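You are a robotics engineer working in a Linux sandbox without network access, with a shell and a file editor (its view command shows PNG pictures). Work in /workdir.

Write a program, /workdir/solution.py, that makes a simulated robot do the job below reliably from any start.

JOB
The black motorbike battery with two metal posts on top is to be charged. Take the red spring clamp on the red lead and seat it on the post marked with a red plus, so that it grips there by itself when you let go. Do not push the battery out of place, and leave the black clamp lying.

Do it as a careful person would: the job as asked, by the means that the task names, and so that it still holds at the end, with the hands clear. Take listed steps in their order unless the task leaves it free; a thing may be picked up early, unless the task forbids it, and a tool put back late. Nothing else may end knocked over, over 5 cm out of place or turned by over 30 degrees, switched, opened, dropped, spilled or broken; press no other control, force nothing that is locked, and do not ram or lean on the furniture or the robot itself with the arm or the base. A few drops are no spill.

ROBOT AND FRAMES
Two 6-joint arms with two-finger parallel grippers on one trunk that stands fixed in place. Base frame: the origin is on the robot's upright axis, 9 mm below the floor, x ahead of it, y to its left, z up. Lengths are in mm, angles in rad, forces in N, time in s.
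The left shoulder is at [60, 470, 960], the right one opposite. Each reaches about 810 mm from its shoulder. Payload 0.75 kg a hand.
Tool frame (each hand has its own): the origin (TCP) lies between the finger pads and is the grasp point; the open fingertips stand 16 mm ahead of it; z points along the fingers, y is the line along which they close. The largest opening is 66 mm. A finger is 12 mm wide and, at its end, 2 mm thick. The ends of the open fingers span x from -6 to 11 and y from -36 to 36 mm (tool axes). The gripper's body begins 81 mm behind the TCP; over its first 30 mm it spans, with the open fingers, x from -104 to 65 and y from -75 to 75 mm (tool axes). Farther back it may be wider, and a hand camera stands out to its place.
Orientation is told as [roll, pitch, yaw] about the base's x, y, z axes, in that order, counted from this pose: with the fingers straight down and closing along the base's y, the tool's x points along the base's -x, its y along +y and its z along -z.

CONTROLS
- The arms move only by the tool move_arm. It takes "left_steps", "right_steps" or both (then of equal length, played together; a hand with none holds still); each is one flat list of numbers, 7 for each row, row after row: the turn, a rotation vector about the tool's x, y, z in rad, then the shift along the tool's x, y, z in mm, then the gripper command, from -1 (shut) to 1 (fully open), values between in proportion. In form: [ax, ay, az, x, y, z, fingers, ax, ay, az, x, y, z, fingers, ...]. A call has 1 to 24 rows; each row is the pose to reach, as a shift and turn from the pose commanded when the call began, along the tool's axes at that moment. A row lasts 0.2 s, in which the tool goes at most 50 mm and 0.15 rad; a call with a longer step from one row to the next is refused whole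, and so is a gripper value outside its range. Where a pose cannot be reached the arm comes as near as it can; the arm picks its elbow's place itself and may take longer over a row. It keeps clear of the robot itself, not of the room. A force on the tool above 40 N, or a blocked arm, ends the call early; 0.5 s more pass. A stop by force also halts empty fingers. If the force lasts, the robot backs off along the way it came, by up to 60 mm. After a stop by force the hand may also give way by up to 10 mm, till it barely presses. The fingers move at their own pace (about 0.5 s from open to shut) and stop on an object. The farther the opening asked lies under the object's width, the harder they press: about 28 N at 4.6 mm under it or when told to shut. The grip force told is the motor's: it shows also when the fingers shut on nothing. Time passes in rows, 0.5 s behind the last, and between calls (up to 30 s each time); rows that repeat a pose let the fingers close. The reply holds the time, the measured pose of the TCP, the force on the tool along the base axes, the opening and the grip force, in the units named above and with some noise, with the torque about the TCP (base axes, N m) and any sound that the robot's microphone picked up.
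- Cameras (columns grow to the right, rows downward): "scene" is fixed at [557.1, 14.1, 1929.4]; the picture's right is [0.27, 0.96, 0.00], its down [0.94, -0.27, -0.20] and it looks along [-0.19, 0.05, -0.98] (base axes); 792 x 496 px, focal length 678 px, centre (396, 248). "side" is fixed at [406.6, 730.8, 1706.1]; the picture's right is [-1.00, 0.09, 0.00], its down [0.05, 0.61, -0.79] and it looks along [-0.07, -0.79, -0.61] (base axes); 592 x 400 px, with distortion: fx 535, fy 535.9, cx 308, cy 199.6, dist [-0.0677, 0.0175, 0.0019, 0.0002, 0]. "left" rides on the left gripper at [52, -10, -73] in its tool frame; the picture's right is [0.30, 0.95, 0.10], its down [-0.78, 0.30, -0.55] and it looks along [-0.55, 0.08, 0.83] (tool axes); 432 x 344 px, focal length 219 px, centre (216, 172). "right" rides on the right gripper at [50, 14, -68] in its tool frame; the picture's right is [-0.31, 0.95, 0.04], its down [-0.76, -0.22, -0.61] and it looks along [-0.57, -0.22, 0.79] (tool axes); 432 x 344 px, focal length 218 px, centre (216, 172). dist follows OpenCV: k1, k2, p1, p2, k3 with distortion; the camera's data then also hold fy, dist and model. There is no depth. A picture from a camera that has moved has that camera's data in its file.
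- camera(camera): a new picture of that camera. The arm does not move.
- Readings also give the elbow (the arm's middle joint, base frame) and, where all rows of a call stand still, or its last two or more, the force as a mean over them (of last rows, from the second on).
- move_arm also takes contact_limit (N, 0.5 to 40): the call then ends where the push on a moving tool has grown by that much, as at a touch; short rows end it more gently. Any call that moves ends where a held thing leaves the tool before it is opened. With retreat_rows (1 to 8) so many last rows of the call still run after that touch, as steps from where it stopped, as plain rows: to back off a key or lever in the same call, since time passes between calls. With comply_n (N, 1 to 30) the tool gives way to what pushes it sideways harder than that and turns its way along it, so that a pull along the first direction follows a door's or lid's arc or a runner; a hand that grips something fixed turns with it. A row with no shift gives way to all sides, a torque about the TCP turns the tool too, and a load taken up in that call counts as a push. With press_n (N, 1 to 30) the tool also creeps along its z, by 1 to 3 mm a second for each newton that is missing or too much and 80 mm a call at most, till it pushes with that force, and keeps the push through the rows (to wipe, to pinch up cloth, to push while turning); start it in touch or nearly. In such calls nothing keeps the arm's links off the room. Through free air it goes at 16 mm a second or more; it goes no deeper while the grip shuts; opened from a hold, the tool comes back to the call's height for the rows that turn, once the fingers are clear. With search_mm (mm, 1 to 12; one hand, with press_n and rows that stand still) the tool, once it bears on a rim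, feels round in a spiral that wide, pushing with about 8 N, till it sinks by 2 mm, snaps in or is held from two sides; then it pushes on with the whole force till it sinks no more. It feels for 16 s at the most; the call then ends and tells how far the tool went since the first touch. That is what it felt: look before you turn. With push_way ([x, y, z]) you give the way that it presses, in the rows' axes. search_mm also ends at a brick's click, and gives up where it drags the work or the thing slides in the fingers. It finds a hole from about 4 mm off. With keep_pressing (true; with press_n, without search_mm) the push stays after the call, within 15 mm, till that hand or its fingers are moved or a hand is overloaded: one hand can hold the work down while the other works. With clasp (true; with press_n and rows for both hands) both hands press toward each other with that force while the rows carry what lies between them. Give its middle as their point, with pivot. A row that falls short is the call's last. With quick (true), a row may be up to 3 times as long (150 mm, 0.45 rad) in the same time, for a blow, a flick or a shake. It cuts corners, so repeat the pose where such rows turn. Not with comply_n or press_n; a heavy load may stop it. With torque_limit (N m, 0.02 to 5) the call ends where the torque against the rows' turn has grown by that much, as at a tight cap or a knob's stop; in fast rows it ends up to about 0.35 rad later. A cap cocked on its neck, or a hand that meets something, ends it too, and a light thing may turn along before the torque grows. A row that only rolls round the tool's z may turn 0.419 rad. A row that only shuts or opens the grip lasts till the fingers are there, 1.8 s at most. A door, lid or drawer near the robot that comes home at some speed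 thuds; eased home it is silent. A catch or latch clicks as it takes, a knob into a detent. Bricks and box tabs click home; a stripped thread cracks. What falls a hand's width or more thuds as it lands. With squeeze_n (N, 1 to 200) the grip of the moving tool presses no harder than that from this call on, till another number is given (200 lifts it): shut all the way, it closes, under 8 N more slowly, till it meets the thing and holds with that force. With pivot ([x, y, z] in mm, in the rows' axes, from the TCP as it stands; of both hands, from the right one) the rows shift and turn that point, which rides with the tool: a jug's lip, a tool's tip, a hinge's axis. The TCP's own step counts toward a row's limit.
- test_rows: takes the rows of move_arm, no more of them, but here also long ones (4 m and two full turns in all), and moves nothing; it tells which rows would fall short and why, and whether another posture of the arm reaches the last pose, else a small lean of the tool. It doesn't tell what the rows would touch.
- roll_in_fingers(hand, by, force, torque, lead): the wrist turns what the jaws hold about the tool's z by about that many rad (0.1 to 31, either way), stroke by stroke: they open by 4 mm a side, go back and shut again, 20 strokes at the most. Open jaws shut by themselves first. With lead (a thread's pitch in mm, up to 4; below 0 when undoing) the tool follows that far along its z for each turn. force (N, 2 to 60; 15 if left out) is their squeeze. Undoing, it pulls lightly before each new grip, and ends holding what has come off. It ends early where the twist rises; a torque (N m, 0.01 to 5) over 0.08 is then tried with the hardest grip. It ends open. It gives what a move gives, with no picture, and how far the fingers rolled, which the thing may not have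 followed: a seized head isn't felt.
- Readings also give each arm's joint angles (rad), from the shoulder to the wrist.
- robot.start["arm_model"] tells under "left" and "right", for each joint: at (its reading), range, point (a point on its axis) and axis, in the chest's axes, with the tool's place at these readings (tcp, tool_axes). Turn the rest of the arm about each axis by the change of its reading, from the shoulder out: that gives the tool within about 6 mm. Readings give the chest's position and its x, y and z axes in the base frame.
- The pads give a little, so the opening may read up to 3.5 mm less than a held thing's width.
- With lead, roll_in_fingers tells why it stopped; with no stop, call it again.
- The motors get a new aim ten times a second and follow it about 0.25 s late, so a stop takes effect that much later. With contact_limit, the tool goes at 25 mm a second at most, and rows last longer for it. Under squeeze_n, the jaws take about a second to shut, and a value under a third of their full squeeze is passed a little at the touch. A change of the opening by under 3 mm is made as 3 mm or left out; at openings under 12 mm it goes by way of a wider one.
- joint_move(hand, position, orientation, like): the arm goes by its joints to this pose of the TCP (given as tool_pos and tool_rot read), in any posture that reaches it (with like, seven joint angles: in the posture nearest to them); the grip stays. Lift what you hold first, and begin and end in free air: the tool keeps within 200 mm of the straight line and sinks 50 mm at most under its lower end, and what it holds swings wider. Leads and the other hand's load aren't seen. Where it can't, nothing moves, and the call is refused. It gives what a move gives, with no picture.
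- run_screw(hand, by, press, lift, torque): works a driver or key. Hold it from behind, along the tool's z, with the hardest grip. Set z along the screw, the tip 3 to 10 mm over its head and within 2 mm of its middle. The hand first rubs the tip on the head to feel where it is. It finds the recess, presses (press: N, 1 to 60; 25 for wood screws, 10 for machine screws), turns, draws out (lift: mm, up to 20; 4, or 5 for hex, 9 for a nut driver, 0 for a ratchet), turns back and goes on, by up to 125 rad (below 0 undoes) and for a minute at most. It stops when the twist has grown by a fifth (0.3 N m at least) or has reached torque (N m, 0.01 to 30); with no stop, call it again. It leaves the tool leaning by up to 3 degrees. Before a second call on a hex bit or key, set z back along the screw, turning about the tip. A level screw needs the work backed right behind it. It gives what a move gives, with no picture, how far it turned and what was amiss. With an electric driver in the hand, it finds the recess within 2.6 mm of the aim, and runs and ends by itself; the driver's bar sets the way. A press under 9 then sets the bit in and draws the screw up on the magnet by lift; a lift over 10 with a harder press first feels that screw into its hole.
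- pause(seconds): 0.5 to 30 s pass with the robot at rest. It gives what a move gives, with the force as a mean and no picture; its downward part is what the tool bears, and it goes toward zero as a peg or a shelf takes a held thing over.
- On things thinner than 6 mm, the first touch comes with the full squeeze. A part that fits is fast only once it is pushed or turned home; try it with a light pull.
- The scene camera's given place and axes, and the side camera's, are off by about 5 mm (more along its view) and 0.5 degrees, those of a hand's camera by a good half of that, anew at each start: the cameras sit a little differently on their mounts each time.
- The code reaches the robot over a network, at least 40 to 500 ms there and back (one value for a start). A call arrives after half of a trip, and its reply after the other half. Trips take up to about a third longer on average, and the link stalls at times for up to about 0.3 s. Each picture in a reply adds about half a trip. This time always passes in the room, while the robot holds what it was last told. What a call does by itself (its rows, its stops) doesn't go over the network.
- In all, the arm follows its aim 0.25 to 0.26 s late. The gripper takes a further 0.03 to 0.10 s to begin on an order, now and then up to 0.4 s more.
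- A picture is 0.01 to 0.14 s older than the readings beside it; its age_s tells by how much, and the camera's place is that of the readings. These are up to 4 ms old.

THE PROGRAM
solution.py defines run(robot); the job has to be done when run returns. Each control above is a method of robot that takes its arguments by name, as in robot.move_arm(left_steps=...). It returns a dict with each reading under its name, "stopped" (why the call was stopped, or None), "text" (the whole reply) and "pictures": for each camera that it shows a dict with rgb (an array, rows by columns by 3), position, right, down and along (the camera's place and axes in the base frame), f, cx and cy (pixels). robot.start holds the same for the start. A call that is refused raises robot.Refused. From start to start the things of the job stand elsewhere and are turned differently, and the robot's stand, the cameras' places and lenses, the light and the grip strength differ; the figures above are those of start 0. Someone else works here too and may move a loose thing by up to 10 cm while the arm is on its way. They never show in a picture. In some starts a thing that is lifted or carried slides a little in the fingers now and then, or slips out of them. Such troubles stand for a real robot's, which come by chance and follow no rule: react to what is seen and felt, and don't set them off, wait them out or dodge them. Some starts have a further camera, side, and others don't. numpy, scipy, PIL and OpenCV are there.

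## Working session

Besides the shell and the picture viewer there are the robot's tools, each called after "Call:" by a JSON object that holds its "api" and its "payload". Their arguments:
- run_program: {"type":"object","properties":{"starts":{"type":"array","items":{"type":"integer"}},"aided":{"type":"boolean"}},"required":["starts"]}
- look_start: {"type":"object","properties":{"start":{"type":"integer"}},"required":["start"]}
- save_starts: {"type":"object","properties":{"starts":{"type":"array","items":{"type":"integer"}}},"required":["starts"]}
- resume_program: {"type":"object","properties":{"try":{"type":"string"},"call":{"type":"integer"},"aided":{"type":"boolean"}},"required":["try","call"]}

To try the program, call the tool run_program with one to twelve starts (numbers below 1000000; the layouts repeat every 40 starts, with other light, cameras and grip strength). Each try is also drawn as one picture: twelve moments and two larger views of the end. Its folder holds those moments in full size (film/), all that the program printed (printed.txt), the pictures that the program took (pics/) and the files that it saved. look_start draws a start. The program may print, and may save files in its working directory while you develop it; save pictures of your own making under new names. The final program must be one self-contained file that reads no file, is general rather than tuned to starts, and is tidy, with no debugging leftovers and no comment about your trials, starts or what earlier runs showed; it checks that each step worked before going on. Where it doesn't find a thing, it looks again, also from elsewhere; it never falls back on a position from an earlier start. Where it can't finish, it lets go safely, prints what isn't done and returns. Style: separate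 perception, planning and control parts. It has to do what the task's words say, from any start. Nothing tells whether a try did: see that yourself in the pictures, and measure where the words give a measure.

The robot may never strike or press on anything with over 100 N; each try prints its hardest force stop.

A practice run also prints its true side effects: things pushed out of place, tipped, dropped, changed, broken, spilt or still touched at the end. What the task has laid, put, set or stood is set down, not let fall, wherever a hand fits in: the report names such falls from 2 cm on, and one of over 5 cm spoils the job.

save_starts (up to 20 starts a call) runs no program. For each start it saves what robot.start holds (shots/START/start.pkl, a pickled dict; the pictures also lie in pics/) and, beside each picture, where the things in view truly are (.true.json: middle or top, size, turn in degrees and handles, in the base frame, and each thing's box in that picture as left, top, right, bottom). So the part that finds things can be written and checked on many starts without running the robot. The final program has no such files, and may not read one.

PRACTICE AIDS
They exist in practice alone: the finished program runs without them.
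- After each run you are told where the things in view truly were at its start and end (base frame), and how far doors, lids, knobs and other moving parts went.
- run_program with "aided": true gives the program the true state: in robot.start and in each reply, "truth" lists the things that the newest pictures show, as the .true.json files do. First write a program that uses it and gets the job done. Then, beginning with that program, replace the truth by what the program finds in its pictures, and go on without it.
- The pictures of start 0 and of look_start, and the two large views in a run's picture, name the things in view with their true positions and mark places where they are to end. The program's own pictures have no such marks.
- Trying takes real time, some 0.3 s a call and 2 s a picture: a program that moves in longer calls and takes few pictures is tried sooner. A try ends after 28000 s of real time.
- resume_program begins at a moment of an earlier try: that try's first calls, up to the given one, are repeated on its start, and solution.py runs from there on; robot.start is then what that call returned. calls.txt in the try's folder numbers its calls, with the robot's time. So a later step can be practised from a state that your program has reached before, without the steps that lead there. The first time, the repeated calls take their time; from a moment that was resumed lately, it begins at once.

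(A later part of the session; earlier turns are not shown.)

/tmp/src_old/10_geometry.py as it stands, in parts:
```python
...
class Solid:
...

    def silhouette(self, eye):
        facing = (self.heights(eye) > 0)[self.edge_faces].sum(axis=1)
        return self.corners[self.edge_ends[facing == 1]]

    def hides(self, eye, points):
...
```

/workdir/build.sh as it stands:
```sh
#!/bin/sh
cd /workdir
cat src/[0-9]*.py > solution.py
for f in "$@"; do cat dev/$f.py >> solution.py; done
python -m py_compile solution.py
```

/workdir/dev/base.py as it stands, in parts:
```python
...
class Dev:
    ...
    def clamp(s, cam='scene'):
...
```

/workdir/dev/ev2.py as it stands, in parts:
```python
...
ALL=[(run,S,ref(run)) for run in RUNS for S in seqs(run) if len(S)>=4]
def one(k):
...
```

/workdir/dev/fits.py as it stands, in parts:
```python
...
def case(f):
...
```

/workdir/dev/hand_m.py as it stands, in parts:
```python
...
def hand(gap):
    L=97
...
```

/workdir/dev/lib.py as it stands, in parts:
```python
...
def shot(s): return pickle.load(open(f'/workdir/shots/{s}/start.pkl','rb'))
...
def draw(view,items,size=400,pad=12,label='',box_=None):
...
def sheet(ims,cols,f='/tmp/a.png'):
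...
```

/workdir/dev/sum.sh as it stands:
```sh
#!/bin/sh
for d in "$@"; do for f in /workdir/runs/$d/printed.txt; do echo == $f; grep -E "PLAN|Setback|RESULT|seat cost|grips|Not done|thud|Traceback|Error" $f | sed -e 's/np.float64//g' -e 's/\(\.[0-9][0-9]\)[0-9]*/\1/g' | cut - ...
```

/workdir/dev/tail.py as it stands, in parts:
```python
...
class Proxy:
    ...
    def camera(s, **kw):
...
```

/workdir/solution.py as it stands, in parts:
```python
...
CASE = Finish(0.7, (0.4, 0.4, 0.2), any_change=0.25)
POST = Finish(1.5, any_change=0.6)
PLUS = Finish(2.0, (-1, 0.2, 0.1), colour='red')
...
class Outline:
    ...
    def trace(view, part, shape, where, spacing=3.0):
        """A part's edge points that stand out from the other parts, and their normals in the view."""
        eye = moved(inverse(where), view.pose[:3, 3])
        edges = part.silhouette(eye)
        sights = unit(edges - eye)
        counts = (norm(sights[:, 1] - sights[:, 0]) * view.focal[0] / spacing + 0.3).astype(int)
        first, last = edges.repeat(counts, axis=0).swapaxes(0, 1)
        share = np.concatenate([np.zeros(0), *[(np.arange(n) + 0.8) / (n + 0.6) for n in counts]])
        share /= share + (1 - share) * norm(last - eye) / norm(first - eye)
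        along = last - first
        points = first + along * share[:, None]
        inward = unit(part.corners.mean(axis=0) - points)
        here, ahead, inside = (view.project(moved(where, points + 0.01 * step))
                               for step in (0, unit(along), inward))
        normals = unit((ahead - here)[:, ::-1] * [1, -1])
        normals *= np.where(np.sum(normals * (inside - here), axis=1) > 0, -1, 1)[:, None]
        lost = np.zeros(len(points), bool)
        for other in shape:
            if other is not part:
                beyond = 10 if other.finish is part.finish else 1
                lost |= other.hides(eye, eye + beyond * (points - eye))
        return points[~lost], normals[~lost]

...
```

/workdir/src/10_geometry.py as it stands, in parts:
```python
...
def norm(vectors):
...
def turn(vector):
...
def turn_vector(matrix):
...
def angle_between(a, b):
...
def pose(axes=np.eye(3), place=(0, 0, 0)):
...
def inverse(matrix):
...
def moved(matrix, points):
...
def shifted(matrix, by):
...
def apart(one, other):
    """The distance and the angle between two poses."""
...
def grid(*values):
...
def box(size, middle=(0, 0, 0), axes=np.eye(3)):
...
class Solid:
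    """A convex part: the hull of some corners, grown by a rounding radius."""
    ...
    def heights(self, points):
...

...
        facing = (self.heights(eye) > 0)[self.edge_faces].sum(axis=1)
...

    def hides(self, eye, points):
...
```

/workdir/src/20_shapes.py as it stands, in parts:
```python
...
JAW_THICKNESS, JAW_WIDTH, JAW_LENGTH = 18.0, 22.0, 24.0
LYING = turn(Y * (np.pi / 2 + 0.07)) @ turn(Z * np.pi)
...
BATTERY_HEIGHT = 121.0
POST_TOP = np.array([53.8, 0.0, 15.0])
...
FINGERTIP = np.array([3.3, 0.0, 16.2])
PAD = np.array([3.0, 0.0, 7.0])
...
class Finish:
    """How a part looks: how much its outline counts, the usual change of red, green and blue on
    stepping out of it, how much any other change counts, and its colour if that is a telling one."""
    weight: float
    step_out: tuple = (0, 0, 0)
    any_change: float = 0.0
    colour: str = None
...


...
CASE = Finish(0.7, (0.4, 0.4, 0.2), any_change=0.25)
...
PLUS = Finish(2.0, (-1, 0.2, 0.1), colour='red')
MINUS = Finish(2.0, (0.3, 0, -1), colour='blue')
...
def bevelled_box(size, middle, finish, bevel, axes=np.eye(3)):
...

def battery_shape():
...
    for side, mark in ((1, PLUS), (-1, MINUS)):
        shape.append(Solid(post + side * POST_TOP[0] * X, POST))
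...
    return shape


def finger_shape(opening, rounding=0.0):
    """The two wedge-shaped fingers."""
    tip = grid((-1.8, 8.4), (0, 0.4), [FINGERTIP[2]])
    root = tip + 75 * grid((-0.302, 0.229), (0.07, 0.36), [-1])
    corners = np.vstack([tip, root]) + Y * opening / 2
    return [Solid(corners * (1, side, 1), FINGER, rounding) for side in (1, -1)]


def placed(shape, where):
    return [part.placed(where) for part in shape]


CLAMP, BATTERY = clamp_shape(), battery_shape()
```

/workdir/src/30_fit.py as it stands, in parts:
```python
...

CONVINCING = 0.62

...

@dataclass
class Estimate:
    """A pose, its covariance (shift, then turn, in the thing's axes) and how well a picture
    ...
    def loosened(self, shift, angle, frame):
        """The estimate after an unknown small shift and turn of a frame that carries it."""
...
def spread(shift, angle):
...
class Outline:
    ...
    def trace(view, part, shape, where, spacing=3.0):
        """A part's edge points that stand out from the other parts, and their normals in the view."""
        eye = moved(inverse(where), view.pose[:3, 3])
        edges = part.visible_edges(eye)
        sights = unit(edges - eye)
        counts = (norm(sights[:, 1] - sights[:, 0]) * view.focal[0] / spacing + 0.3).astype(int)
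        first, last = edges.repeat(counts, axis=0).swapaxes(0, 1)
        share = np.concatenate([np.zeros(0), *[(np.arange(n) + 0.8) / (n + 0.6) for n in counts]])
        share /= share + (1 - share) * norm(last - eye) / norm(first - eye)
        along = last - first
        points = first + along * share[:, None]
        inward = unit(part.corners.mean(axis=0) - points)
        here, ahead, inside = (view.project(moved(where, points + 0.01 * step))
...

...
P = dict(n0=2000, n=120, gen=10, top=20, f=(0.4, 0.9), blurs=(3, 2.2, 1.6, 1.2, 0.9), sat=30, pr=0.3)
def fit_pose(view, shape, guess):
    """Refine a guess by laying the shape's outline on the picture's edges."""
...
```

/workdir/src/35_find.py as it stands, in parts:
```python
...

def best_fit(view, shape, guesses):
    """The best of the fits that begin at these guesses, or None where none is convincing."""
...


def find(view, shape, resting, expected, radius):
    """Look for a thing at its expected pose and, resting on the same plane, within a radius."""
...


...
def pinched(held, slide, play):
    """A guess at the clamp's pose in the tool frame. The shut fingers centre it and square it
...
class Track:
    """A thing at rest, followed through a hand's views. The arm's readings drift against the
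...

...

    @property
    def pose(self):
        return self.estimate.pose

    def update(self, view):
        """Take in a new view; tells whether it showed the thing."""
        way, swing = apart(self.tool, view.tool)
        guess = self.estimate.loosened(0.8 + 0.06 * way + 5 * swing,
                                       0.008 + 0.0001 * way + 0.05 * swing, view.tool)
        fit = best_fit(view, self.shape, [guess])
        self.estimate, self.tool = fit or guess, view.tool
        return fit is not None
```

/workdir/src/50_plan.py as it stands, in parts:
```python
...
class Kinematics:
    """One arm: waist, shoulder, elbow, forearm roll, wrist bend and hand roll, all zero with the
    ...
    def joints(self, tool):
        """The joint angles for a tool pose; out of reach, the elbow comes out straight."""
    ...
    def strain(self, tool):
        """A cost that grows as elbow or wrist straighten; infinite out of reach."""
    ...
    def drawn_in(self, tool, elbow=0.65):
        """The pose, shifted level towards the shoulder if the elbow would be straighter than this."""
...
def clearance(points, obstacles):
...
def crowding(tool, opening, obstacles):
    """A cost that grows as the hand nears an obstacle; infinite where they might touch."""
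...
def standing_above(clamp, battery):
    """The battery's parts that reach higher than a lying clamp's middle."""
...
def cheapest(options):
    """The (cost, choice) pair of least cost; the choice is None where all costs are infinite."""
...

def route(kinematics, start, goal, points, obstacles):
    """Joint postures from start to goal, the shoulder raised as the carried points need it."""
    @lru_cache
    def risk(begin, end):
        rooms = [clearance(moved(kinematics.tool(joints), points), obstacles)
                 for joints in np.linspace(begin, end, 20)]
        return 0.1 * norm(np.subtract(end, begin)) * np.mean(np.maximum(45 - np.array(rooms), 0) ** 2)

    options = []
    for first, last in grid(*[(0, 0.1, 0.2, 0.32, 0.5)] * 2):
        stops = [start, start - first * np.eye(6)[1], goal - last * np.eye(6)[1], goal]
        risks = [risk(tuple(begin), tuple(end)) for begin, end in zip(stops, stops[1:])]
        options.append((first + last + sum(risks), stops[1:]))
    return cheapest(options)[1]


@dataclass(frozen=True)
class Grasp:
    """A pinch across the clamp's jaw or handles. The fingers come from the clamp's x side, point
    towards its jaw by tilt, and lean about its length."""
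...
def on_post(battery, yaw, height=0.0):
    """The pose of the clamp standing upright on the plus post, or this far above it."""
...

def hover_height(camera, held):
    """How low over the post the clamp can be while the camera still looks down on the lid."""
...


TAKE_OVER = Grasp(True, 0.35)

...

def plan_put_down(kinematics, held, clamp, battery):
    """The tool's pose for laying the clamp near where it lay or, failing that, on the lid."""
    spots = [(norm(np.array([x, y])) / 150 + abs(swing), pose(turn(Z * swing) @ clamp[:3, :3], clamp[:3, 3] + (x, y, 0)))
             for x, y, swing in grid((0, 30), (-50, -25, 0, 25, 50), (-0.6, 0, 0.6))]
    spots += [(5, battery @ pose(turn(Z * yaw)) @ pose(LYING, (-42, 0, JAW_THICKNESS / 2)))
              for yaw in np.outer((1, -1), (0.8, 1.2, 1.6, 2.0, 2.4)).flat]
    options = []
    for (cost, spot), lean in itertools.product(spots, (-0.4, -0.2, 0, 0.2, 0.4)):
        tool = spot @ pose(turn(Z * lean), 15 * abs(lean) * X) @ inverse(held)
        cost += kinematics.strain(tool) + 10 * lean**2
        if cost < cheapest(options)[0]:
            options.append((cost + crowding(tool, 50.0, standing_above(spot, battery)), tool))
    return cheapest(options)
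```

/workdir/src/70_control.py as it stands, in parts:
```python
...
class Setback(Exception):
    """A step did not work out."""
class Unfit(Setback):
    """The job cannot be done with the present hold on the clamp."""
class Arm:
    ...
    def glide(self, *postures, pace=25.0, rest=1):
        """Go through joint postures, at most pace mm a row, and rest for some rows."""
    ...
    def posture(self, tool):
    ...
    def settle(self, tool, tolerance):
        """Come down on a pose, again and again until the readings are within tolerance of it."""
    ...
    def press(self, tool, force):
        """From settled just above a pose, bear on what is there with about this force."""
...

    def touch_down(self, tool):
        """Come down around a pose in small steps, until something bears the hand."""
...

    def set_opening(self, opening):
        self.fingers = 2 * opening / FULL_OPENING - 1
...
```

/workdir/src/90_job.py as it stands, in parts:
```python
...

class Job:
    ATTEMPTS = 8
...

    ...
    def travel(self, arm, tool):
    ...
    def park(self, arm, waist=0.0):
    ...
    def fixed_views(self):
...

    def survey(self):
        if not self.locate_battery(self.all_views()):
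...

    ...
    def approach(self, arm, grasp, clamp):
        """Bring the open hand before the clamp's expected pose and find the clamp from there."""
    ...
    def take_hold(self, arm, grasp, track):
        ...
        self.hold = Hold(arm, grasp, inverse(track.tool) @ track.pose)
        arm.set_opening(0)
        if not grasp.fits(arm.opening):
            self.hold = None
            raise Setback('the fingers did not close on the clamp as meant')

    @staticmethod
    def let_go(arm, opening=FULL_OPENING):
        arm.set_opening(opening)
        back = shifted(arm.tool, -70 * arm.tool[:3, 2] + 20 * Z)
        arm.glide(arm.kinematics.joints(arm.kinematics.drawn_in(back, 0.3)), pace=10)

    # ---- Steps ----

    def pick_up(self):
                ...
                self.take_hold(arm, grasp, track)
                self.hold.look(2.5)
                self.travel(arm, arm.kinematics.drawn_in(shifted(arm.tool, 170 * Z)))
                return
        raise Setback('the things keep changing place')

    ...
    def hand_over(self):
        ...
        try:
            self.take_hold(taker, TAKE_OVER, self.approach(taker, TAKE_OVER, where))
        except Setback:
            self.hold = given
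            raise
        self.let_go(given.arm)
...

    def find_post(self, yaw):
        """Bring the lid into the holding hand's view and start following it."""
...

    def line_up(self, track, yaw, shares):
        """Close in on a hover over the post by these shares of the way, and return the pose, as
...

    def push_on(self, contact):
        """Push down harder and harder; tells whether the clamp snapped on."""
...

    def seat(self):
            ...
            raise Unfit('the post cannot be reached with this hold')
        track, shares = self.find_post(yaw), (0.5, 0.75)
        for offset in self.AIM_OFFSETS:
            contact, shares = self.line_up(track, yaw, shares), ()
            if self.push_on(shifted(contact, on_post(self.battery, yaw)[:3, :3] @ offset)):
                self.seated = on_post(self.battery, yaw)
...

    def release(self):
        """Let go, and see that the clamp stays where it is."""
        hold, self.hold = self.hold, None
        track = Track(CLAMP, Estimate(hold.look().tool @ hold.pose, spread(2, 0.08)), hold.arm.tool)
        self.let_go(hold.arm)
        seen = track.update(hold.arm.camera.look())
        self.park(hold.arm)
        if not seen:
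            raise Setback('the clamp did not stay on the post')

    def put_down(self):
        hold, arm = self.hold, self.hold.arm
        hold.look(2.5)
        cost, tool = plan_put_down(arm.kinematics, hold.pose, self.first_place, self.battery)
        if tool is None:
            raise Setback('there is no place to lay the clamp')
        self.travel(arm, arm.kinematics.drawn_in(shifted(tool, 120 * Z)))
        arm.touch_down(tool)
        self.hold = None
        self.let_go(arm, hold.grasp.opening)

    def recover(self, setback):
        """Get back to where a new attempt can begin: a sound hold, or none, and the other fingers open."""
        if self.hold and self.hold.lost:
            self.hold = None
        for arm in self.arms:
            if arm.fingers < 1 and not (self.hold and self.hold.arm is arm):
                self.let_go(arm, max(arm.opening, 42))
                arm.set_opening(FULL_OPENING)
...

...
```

```bash
cd /workdir && python - <<'E'
import re
def sub(f,a,b):
    s=open(f).read();assert s.count(a)==1,(f,a,s.count(a));open(f,'w').write(s.replace(a,b))
sub('src/10_geometry.py','''    def silhouette(self, eye):
        facing = (self.heights(eye) > 0)[self.edge_faces].sum(axis=1)
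        return self.corners[self.edge_ends[facing == 1]]
''','''    def visible_edges(self, eye):
        """The silhouette and, on a faceted part, the long creases that face the eye."""
        facing = (self.heights(eye) > 0)[self.edge_faces].sum(axis=1)
        edges = self.corners[self.edge_ends]
        creases = self.finish.faceted & (facing == 2) & (norm(edges[:, 1] - edges[:, 0]) > 10)
        return edges[(facing == 1) | creases]
''')
sub('src/30_fit.py','part.silhouette(eye)','part.visible_edges(eye)')
sub('src/20_shapes.py','''    colour: str = None
''','''    colour: str = None
    faceted: bool = False
''')
sub('src/20_shapes.py','POST = Finish(1.5, any_change=0.6)','POST = Finish(1.5, any_change=0.6, faceted=True)')
s=open('src/20_shapes.py').read()
a=s.index('def battery_shape');b=s.index('def finger_shape')
s=s[:a]+'''def battery_shape():
    shape = [bevelled_box((151.4, 89, 17.5), (0, 0, -8.75), CASE, 1.5),
             bevelled_box((147.8, 85.5, 106), (0, 0, 53 - BATTERY_HEIGHT), CASE, 1.2)]
    profile = np.array([(7, 0, 0), (7, 0, POST_TOP[2] - 0.9), (6.1, 0, POST_TOP[2])])
    post = np.vstack([profile @ turn(Z * angle) for angle in np.arange(0.5, 8) * np.pi / 4])
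    for side, mark in ((1, PLUS), (-1, MINUS)):
        shape.append(Solid(post + side * POST_TOP[0] * X, POST))
        shape.append(Solid(box((18.5, 18.5, 0.1), (side * POST_TOP[0] / 2, 0, 0.6)), mark))
    return shape


'''+s[b:]
open('src/20_shapes.py','w').write(s)
E
cat > dev/ed.py <<'E'
def sub(f,a,b):
    f='/workdir/src/'+[x for x in __import__('os').listdir('/workdir/src') if x.startswith(str(f))][0]
    s=open(f).read();assert s.count(a)==1,(f,a,s.count(a));open(f,'w').write(s.replace(a,b))
def block(f,a,b,new):
    f='/workdir/src/'+[x for x in __import__('os').listdir('/workdir/src') if x.startswith(str(f))][0]
    s=open(f).read();i=s.index(a);j=s.index(b,i+1) if b else len(s);open(f,'w').write(s[:i]+new+s[j:])
E
export OMP_NUM_THREADS=1 OPENBLAS_NUM_THREADS=1; python dev/ev2.py
```

```text
_start0 p0.69 -1.8  0.1 q9|p0.38 -0.0  3.2 q0|p0.21 -4.3 -1.5 q7|p0.14 -1.3  0.0 q8
_start2 p0.79 -0.2 -0.3 q10|p0.43 -0.9  0.1 q10|p0.27 -0.5 -0.0 q9|p0.22 -0.2 -0.1 q9|p0.24  0.7  0.6 q8|p0.26 -0.5  0.5 q9
start18 p0.81 -0.4  0.7 q10|p0.50  0.2 -0.1 q10|p0.30  1.0  0.3 q9|p0.25 -0.9  1.1 q9
_start1 p0.79 -0.3  0.6 q9|p0.47 -0.6  0.7 q9|p0.26 -2.1  0.5 q7|p0.21 -2.0  0.8 q8|p0.20 -1.4  0.8 q7|p0.23 -0.6  0.7 q8|p0.23 -0.6  0.2 q8
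_start1 p0.79 -0.6 -0.3 q9|p0.42 -1.5  0.5 q9|p0.19 -1.6  0.8 q9|p0.16 -1.7  1.1 q8|p0.16 -1.7  1.0 q8|p0.15 -0.8  1.1 q8|p0.04 -1.9  0.9 q10
_start1 p0.79  1.0 -0.6 q9|p0.50  1.0  0.8 q10|p0.33  0.6  0.1 q8|p0.30 -0.4  0.4 q9
_start6 p0.80  0.7  1.2 q10|p0.48  0.3  0.5 q10|p0.32 -0.0  0.1 q9|p0.30  0.1 -0.1 q9
start10 p0.80 -1.6  0.6 q10|p0.44 -0.8  0.4 q10|p0.30  0.7 -0.4 q10|p0.28  0.7  0.2 q9
start11 p0.49  0.3 -0.5 q9|p0.33  0.6 -0.0 q10|p0.20  0.3  0.3 q9|p0.16  2.3  1.3 q9
start17 p0.77 -0.3  0.4 q10|p0.60 -0.2 -0.2 q10|p0.49 -0.0  0.4 q9|p0.46 -0.2  0.3 q9
start19 p0.80 -4.1 -1.3 q10|p0.54 -3.4 -0.7 q10|p0.36 -2.7 -0.3 q9|p0.31 -2.7 -0.5 q10|p0.31 -1.5 -0.0 q9|p0.31 -0.3 -1.1 q10|p0.35 -2.0 -0.2 q10
rms final [1.42 0.69 1.3 ] mean [-0.68  0.46 -0.71] v1 [1.25 1.06 0.6 ] unseen 1
```

```bash
cd /workdir && for s in 6 17; do grep -E "^miss|set_opening|PLAN|Setback|held tip" runs/019_start$s/printed.txt | sed -e 's/np.float64//g' | cut -c1-150 | grep -v "gap 66.0\|gap 42.0" | head -24; done
```

```text
PLAN left 1.7603828113914952 Grasp(on_jaw=True, tilt=(0.3), lean=(-0.4))
miss [74.44 -0.92  3.36]
miss [26.82 -0.16  3.08]
miss [ 0.57  0.29 -1.47]
15 l pick_up>take_hold>set_opening 34.0 [409.4, 169.1, 899.0] e,w 1.26 1.344 F [7.2, -1.61, 9.28] gap 23.5  
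Setback: the fingers did not close on the clamp as meant.
16 l recover>let_go>set_opening 35.8 [409.1, 168.7, 898.9] e,w 1.26 1.342 F [6.66, -1.53, 9.4] gap 41.0  
18 l run>recover>set_opening 40.8 [431.8, 195.0, 965.1] e,w 1.07 1.592 F [1.36, -1.61, -6.23] gap 65.5  
PLAN left 1.7601273945064888 Grasp(on_jaw=True, tilt=(0.3), lean=(-0.4))
25 l pick_up>take_hold>set_opening 57.5 [426.4, 173.8, 1044.6] e,w 0.88 1.73 F [-18.43, 9.81, -7.54] gap 41.5  
miss [72.09  1.62  0.22]
miss [22.58 -0.55  2.32]
miss [ 0.51  0.34 -1.4 ]
32 l pick_up>take_hold>set_opening 69.3 [409.6, 167.6, 899.2] e,w 1.28 1.323 F [3.2, -0.58, 7.79] gap 23.2  
Setback: the fingers did not close on the clamp as meant.
33 l recover>let_go>set_opening 71.2 [409.5, 167.7, 898.7] e,w 1.28 1.323 F [0.1, 0.51, 4.83] gap 41.9  
PLAN left 1.760300423569967 Grasp(on_jaw=True, tilt=(0.3), lean=(-0.4))
miss [71.41 -1.02  1.75]
miss [24.47  1.81  1.43]
miss [ 0.65 -1.48  0.63]
49 l pick_up>take_hold>set_opening 104.5 [412.1, 168.5, 898.8] e,w 1.29 1.295 F [2.68, 0.78, 8.43] gap 23.6  
Setback: the fingers did not close on the clamp as meant.
50 l recover>let_go>set_opening 106.4 [412.0, 167.7, 898.8] e,w 1.29 1.295 F [-3.33, 2.09, 5.76] gap 41.0  
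52 l run>recover>set_opening 111.3 [431.3, 195.3, 965.0] e,w 1.12 1.539 F [4.26, -2.48, -5.4] gap 65.7  
PLAN left 1.65297819593299 Grasp(on_jaw=True, tilt=(0.22500000000000003), lean=(-0.30000000000000004))
miss [78.19 -3.78  5.37]
miss [24.64 -2.62  3.41]
miss [0.76 0.2  0.74]
15 l pick_up>take_hold>set_opening 34.4 [315.1, 102.0, 886.5] e,w 1.42 1.143 F [0.81, 1.11, 6.88] gap 23.1  
Setback: the fingers did not close on the clamp as meant.
16 l recover>let_go>set_opening 36.2 [314.8, 101.0, 886.2] e,w 1.42 1.145 F [-4.98, 4.64, 3.92] gap 41.5  
PLAN left 1.5835597899897658 Grasp(on_jaw=True, tilt=(0.22500000000000003), lean=(-0.30000000000000004))
miss [71.57 -5.54  6.43]
miss [22.94 -0.64  2.76]
miss [ 0.7  -1.23  1.41]
32 l pick_up>take_hold>set_opening 70.3 [315.6, 103.9, 886.1] e,w 1.45 1.112 F [2.27, -0.69, 8.06] gap 23.7  
Setback: the fingers did not close on the clamp as meant.
33 l recover>let_go>set_opening 72.1 [315.6, 102.8, 886.2] e,w 1.45 1.11 F [2.07, -0.48, 7.25] gap 40.6  
35 l run>recover>set_opening 77.0 [331.9, 122.1, 957.9] e,w 1.31 1.361 F [0.05, -0.85, -6.77] gap 65.7  
PLAN left 1.3770839229046117 Grasp(on_jaw=True, tilt=(0.37499999999999994), lean=(-0.30000000000000004))
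42 l pick_up>take_hold>set_opening 94.5 [320.1, 108.5, 1053.8] e,w 1.02 1.691 F [-7.82, 7.53, -3.28] gap 41.7  
miss [73.23 -1.15  5.41]
miss [25.16 -1.71  1.31]
miss [ 1.15 -1.49  2.1 ]
miss [0.89 0.67 0.7 ]
51 l pick_up>take_hold>set_opening 109.9 [314.6, 103.4, 883.2] e,w 1.36 1.269 F [2.33, -0.24, 7.78] gap 21.1  
held tip [-4.47  0.07  4.83] [-0.   -0.46  0.  ]
held tip [-4.45  0.1   4.86] [-0.   -0.46  0.  ]
```

```bash
cd /workdir && cat > dev/t_seed.py <<'E'
exec(open('/workdir/dev/ev2.py').read().split("if __name__=='__main__': report")[0])
_rng=np.random.default_rng
def job(a):
    k,seed,PP=a;P.update(PP);np.random.default_rng=lambda s:_rng(seed)
    t=time.process_time();r=one(k);return r,(time.process_time()-t)/len(r)
P0=dict(P)
for ch in eval(sys.argv[1]):
    PP={**P0,**ch}
    with Pool(2) as p: R=p.map(job,[(k,s,PP) for k in range(len(ALL)) for s in range(6)])
    A=np.vstack([r[1:6] for r,t in R]);fin=np.vstack([r[3:5] for r,t in R])
    print(ch,'n',len(A),'unseen',(A[:,5]==0).sum(),'bad',((abs(A[:,2])>3.6)|(abs(A[:,3])>2)).sum(),'rms',np.sqrt((fin[:,2:4]**2).mean(0)),'t %.2f'%np.mean([t for r,t in R]))
E
export OMP_NUM_THREADS=1 OPENBLAS_NUM_THREADS=1; python dev/t_seed.py "[{},dict(n=240,top=40),dict(gen=16),dict(blurs=(4.2,3,2.2,1.6,1.2,.9)),dict(n0=4000,n=200,top=50,gen=14)]"
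```

```text
{} n 246 unseen 3 bad 6 rms [1.42 0.7 ] t 0.09
{'n': 240, 'top': 40} n 246 unseen 2 bad 4 rms [1.43 0.7 ] t 0.11
{'gen': 16} n 246 unseen 4 bad 8 rms [1.43 0.7 ] t 0.10
{'blurs': (4.2, 3, 2.2, 1.6, 1.2, 0.9)} n 246 unseen 4 bad 7 rms [1.43 0.7 ] t 0.10
{'n0': 4000, 'n': 200, 'top': 50, 'gen': 14} n 246 unseen 5 bad 10 rms [1.43 0.7 ] t 0.13
```

```bash
cd /workdir && cat > /tmp/t.py <<'E'
exec(open('/workdir/dev/ev2.py').read().split("if __name__=='__main__': report")[0])
run,S,_=ALL[0];ims=[]
r=S[0];v=case(r['B'])[0];v.tool=r['tool'];e=fit_pose(v,BATTERY,Estimate(*r['B']['guess']));tr=Track(BATTERY,e,v.tool)
r=S[1];v=case(r['B'])[0];v.tool=r['tool'];bl=v.blockers
way, swing = apart(tr.tool, v.tool)
g=tr.estimate.loosened(0.8 + 0.06 * way + 5 * swing,0.008 + 0.0001 * way + 0.05 * swing, v.tool)
f=fit_pose(v,BATTERY,g);print(way,swing,f.quality,np.sqrt(np.diag(g.covariance)))
for w in (g.pose,f.pose,r['B']['pose']):
    d=inverse(g.pose)@w;z=np.r_[d[:3,3],turn_vector(d)];print(z,z@np.linalg.solve(g.covariance,z))
    ims.append(draw(v,[(BATTERY,w,bl)],520,box_=(216,110,216)))
sheet(ims,3)
E
python /tmp/t.py
```

```text
45.35367121989554 0.3237913996200897 0.6194475550578574 [5.58 5.84 5.61 0.03 0.03 0.03]
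[0. 0. 0. 0. 0. 0.] 0.0
[-3.15  4.23 -2.19  0.04  0.    0.  ] 2.000624695015728
[-2.99  3.81 -2.59  0.03 -0.01  0.01] 1.8368512994205832
```

View /tmp/a.png

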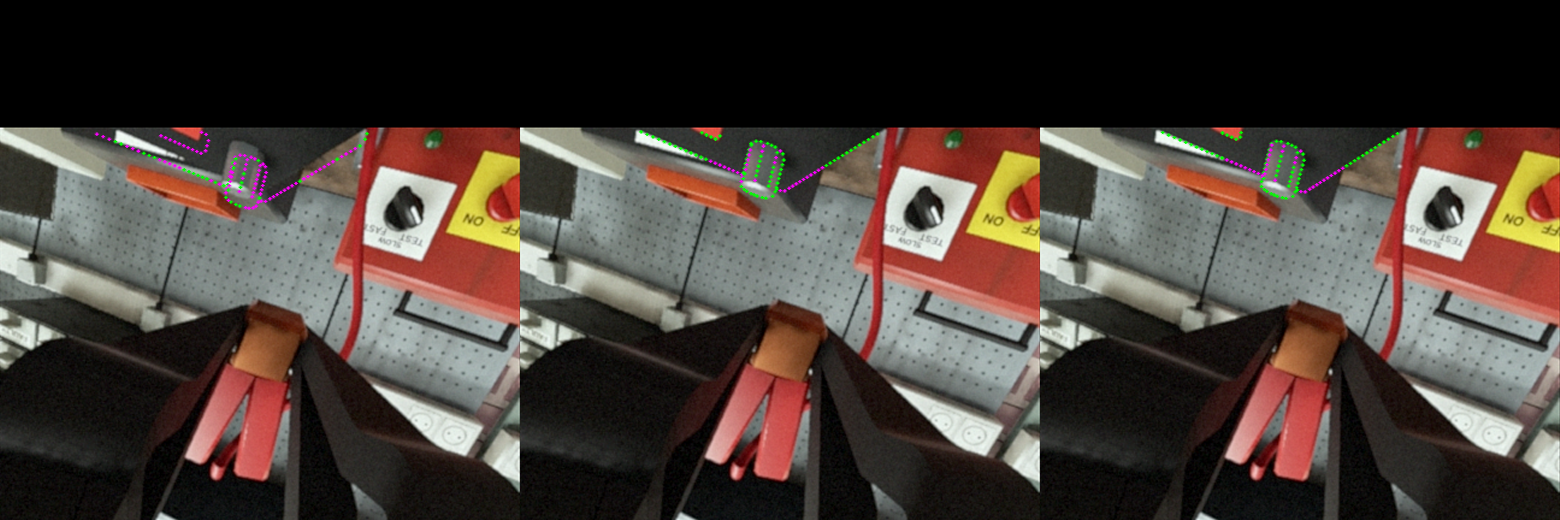

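```bash
cd /workdir && python - <<'E'
exec(open('dev/ed.py').read())
block(35,'def best_fit','def find(','''def best_fit(view, shape, guesses, least=CONVINCING):
    """The best of the fits that begin at these guesses, or None where none is good enough."""
    fits = [fit_pose(view, shape, guess) for guess in guesses]
    return max((fit for fit in fits if fit.quality > least), key=lambda fit: fit.quality, default=None)


''')
sub(35,"fit = best_fit(view, self.shape, [guess])","fit = best_fit(view, self.shape, [guess], PLAUSIBLE)")
sub(30,"CONVINCING = 0.62","PLAUSIBLE, CONVINCING = 0.5, 0.62")
sub(20,'''def placed(shape, where):''','''def tilt_of(held):
    """How far the fingers point towards the jaw of a clamp at this pose in the tool frame."""
    return np.arctan2(-held[2, 2], -held[0, 2])


def pivoted(held, angle):
    """The held clamp's pose once it has pivoted between the pads to that much more tilt."""
    return pose(turn(-angle * Y), PAD) @ shifted(held, -PAD)


def placed(shape, where):''')
sub(20,"LYING =","HANDLE_ENDS = np.array([0.0, 0.0, 84.0])\nLYING =")
block(50,'def route(','@dataclass','''def route(kinematics, start, goal, points, obstacles):
    """Joint postures from start to goal, the shoulder raised as the carried points need it."""
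    @lru_cache
    def risk(begin, end):
        way = np.subtract(end, begin)
        count = int(norm(way) / 0.04) + 1
        rooms = [clearance(moved(kinematics.tool(begin + share * way), points), obstacles)
                 for share in np.arange(0.5, count) / count]
        return norm(way) * np.mean(np.maximum(4.5 - np.array(rooms) / 10, 0) ** 3)

    options = []
    for first, last in grid(*[(0, 0.1, 0.2, 0.32, 0.5)] * 2):
        stops = [start, start - first * np.eye(6)[1], goal - last * np.eye(6)[1], goal]
        risks = [risk(tuple(begin), tuple(end)) for begin, end in zip(stops, stops[1:])]
        options.append((first + last + sum(risks), stops[1:]))
    return cheapest(options)[1]


''')
block(50,'def hover_height','TAKE_OVER =','''def plan_hover(camera, held, seat, pitch):
    """The tool's pose, pitched down by at least this much, with the jaw as low over its seat as
    lets the camera still look down on the lid."""
    pitch = max(pitch, tilt_of(held))
    tool = pose(turn((tilt_of(held) - pitch) * Y)) @ inverse(held)
    eye_above_lid = 12 + 45 * max(0, pitch)
    height = eye_above_lid - POST_TOP[2] - (tool @ camera.mount)[2, 3]
    return seat @ shifted(tool, max(height, 12) * Z)


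''')
block(50,'def plan_put_down',None,'''def plan_put_down(kinematics, held, clamp, battery):
    """The tool's poses for laying the clamp near where it lay or, failing that, on the lid. Where
    its handles hang down, they touch first and the hand comes down in an arc about their ends."""
    droop = max(0, -0.1 - tilt_of(held))
    flat = pivoted(held, droop)
    spots = [(np.hypot(x, y) / 150 + abs(swing), pose(turn(Z * swing) @ clamp[:3, :3], clamp[:3, 3] + (x, y, 0)))
             for x, y, swing in grid((0, 30), (-50, -25, 0, 25, 50), (-0.6, 0, 0.6))]
    spots += [(5, battery @ pose(turn(Z * yaw)) @ pose(LYING, (-42, 0, JAW_THICKNESS / 2)))
              for yaw in np.outer((1, -1), (0.8, 1.2, 1.6, 2.0, 2.4)).flat]
    options = []
    for (cost, spot), lean in itertools.product(spots, (-0.4, -0.2, 0, 0.2, 0.4)):
        tool = spot @ pose(turn(Z * lean), 15 * abs(lean) * X) @ inverse(flat)
        cost += kinematics.strain(tool) + 10 * lean**2
        if cost < cheapest(options)[0]:
            arc = [shifted(tool, tool[:3, :3] @ moved(flat - pivoted(held, angle), HANDLE_ENDS))
                   for angle in np.linspace(0, droop, 6)]
            options.append((cost + crowding(tool, 50.0, standing_above(spot, battery)), arc))
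    return cheapest(options)[1]


''')
block(90,'    @property\n    def lost','class Job','''    @property
    def lost(self):
        return self.arm.opening < JAW_THICKNESS - 2

    def follow(self, view, slide):
        """Find the clamp in a view, given that it has likely slid by no more than so many mm."""
        play = 0.015 if self.grasp.on_jaw else 0.1
        for reach, pivots in ((slide, [0]), (4 * slide, [0]), (5, np.arange(-2, 1, 0.25))):
            guesses = [pinched(pivoted(self.pose, angle), reach, play) for angle in pivots]
            if found := best_fit(view, CLAMP, [guess.placed(view.tool) for guess in guesses]):
                self.pose = inverse(view.tool) @ found.pose
                return True
        return False

    def look(self, slide=1.5):
        """Take a view from the holding hand, and make sure that the hold is still sound."""
        if self.lost:
            raise Setback('the clamp slipped out of the fingers')
        view = self.arm.camera.look()
        if not self.follow(view, slide):
            raise Unfit('the clamp is not to be seen between the fingers')
        if abs(tilt_of(self.pose) - self.grasp.tilt) > 0.45 or moved(inverse(self.pose), PAD)[2] < 2:
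            raise Unfit('the clamp has shifted too far between the fingers')
        view.blockers += placed(CLAMP, view.tool @ self.pose)
        return view


''')
sub(90,'''        arm.set_opening(0)
        if not grasp.fits(arm.opening):
            self.hold = None
            raise Setback('the fingers did not close on the clamp as meant')
''','''        arm.set_opening(0)

    def lift(self):
        """Lift the clamp a little, so that it squares up between the pads, and then clear."""
        arm, start = self.hold.arm, self.hold.arm.command
        arm.glide(arm.posture(shifted(start, 25 * Z)), pace=10)
        if not self.hold.grasp.fits(arm.opening):
            self.hold = None
            arm.glide(arm.posture(start), pace=10)
            raise Setback('the fingers did not close on the clamp as meant')
        self.hold.look(2.5)
        arm.glide(*[arm.posture(arm.kinematics.drawn_in(shifted(start, up * Z))) for up in (90, 170)])
''')
sub(90,'''                self.hold.look(2.5)
                self.travel(arm, arm.kinematics.drawn_in(shifted(arm.tool, 170 * Z)))
                return
''','''                return self.lift()
''')
sub(90,'''self.approach(taker, TAKE_OVER, where))
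''','''self.approach(taker, TAKE_OVER, where))
            if not TAKE_OVER.fits(taker.opening):
                raise Setback('the other hand did not get hold of the jaw')
''')
block(90,'    def line_up','    def push_on','''    def line_up(self, track, yaw, steeper=()):
        """Hover over the post, first at the given steeper (pitch, extra height) pairs, and return
        the tool's pose, as the readings have it, at which the jaw will stand on the post."""
        hold, arm, unseen = self.hold, self.hold.arm, 0
        for pitch, height in (*steeper, *[(-1, 0)] * 3):
            hover = plan_hover(arm.camera, hold.pose, on_post(track.pose, yaw, height), pitch)
            arm.settle(hover, 4 + height)
            unseen = 0 if track.update(hold.look()) else unseen + 1
            if unseen > 1:
                raise Setback('lost sight of the post')
            miss = inverse(on_post(track.pose, yaw)) @ track.tool @ hold.pose
            print('seat miss', miss[:3, 3], turn_vector(miss))
            if not height and norm(miss[:2, 3]) < 4 and angle_between(miss[:3, 2], Z) < 0.05:
                break
        return shifted(track.tool, -on_post(self.battery, yaw)[:3, :3] @ miss[:3, 3])

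''')
sub(90,'''        track, shares = self.find_post(yaw), (0.5, 0.75)
        for offset in self.AIM_OFFSETS:
            contact, shares = self.line_up(track, yaw, shares), ()
''','''        track, steeper = self.find_post(yaw), [(0.55, 15), (0.38, 3)]
        for offset in self.AIM_OFFSETS:
            contact, steeper = self.line_up(track, yaw, steeper), []
''')
block(90,'    def release','    def recover','''    def release(self):
        """Let go, and see that the clamp stays on the post."""
        arm = self.hold.arm
        track = Track(CLAMP, Estimate(arm.tool @ self.hold.pose, spread(3, 0.08)), arm.tool)
        self.hold = None
        self.let_go(arm)
        seen = track.update(arm.camera.look())
        self.park(arm)
        print('stands', self.stands_on_post())
        if not (seen or self.stands_on_post()):
            self.seated = None
            raise Setback('the clamp did not stay on the post')

    def put_down(self):
        """Lay the clamp on the bench. If its lead has dragged it round, draw out some slack first."""
        hold, arm = self.hold, self.hold.arm
        if tilt_of(hold.pose) < hold.grasp.tilt - 0.2:
            self.travel(arm, arm.kinematics.drawn_in(self.first_place @ shifted(hold.grasp.pose, 340 * X)))
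        hold.follow(arm.camera.look(), 2.5)
        way = plan_put_down(arm.kinematics, hold.pose, self.first_place, self.battery)
        if way is None:
            raise Setback('there is no place to lay the clamp')
        self.travel(arm, arm.kinematics.drawn_in(shifted(way[0], 90 * Z)))
        arm.touch_down(way)
        self.hold = None
        self.let_go(arm, hold.grasp.opening)

''')
sub(90,'''    def survey(self):''','''    def stands_on_post(self):
        guess = Estimate(self.seated, spread(3, 0.06))
        return any(best_fit(view, CLAMP, [guess.loosened(0, 0.005, view.pose)]) for view in self.fixed_views())

    def survey(self):''')
block(70,'    def touch_down','    def set_opening','''    def touch_down(self, way):
        """Follow poses down to a little above the last, then feel for what bears the hand."""
        above = [shifted(tool, max(0, (way[-1] - tool)[2, 3] + 24) * Z) for tool in way]
        self.glide(*[self.posture(self.kinematics.drawn_in(tool, 0.3)) for tool in above], pace=10)
        self.settle(above[-1], 5)
        start = self.tool
        for depth in range(4, 50, 4):
            self.press(shifted(start, -depth * Z), 0 * Z)
            if (start - self.tool)[2, 3] < depth - 7:
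                break

''')
E
cat > /tmp/t.py <<'E'
exec(open('/workdir/dev/lib.py').read())
h=inverse(Grasp(True,.3).pose);print(tilt_of(h),tilt_of(pivoted(h,.2)),tilt_of(pivoted(h,-1.9)),moved(inverse(pivoted(h,-1.9)),PAD),moved(inverse(h),PAD))
st=shot(13);K=Kinematics(st,'left');B=pose(turn(Z*2.76),(440,-80,1005));C=pose(LYING,(315,34,885))
for w in plan_put_down(K,pivoted(h,-1.3),C,B): print(w[:3,3],w[:3,2])
print(moved(plan_put_down(K,pivoted(h,-1.3),C,B)[0]@pivoted(h,-1.3),HANDLE_ENDS))
for t in(-.3,0,.3,.45): 
  T=K.drawn_in(C@shifted(Grasp(True,t).pose,340*X));print(T[:3,3],K.joints(T))
E
python /tmp/t.py; ./build.sh tail
```

```text
0.30000000000000004 0.5 -1.5999999999999999 [0.7  0.   8.61] [0.7  0.   8.61]
[359.54  34.   948.8 ] [ 0.03 -0.   -1.  ]
[349.01  34.   940.26] [ 0.03 -0.   -1.  ]
[340.19  34.   929.98] [ 0.03 -0.   -1.  ]
[333.34  34.   918.28] [ 0.03 -0.   -1.  ]
[328.71  34.   905.54] [ 0.03 -0.   -1.  ]
[326.42  34.   892.18] [ 0.03 -0.   -1.  ]
[398.79  34.   879.12]
[ 269.97  178.06 1231.78] [-1.06 -1.27  0.65  0.23  2.06 -0.94]
[ 234.95  200.9  1231.45] [-0.96 -1.28  0.65 -0.07  2.24 -1.  ]
[ 211.79  202.39 1229.71] [-0.87 -1.24  0.65 -0.41  2.36 -1.14]
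[ 206.03  197.21 1228.35] [-0.84 -1.2   0.65 -0.58  2.4  -1.22]
```

```bash
cd /workdir && python - <<'E'
exec(open('dev/ed.py').read())
sub(90,"self.travel(arm, arm.kinematics.drawn_in(self.first_place @ shifted(hold.grasp.pose, 340 * X)))","""high = self.first_place @ shifted(Grasp(True, -0.35).pose, 300 * X)
            self.travel(arm, arm.kinematics.drawn_in(high))""")
sub(90,"        view.blockers += placed(CLAMP, view.tool @ self.pose)","        print('held tip', moved(inverse(self.pose), FINGERTIP), round(tilt_of(self.pose), 2))\n        view.blockers += placed(CLAMP, view.tool @ self.pose)")
E
cat > /tmp/t.py <<'E'
exec(open('/workdir/dev/lib.py').read())
st=shot(13);K=Kinematics(st,'left')
for c in ((315,34,885),(470,105,895),(380,250,880),(300,300,895)):
  T=K.drawn_in(pose(LYING,c)@shifted(Grasp(True,-.35).pose,300*X));print(T[:3,3],K.joints(T))
E
python /tmp/t.py; ./build.sh tail; sed -i 's/|thud|/|thud|stands|/' dev/sum.sh
```

```text
[ 297.76  128.28 1191.78] [-1.08 -1.15  0.65  0.26  1.93 -0.97]
[ 389.18  212.21 1201.78] [-0.75 -1.18  0.65  0.2   1.89 -0.67]
[ 413.13  250.   1186.78] [-0.64 -1.24  0.79  0.17  1.79 -0.58]
[ 333.13  300.   1201.78] [-0.66 -1.55  1.11  0.17  1.79 -0.61]
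```

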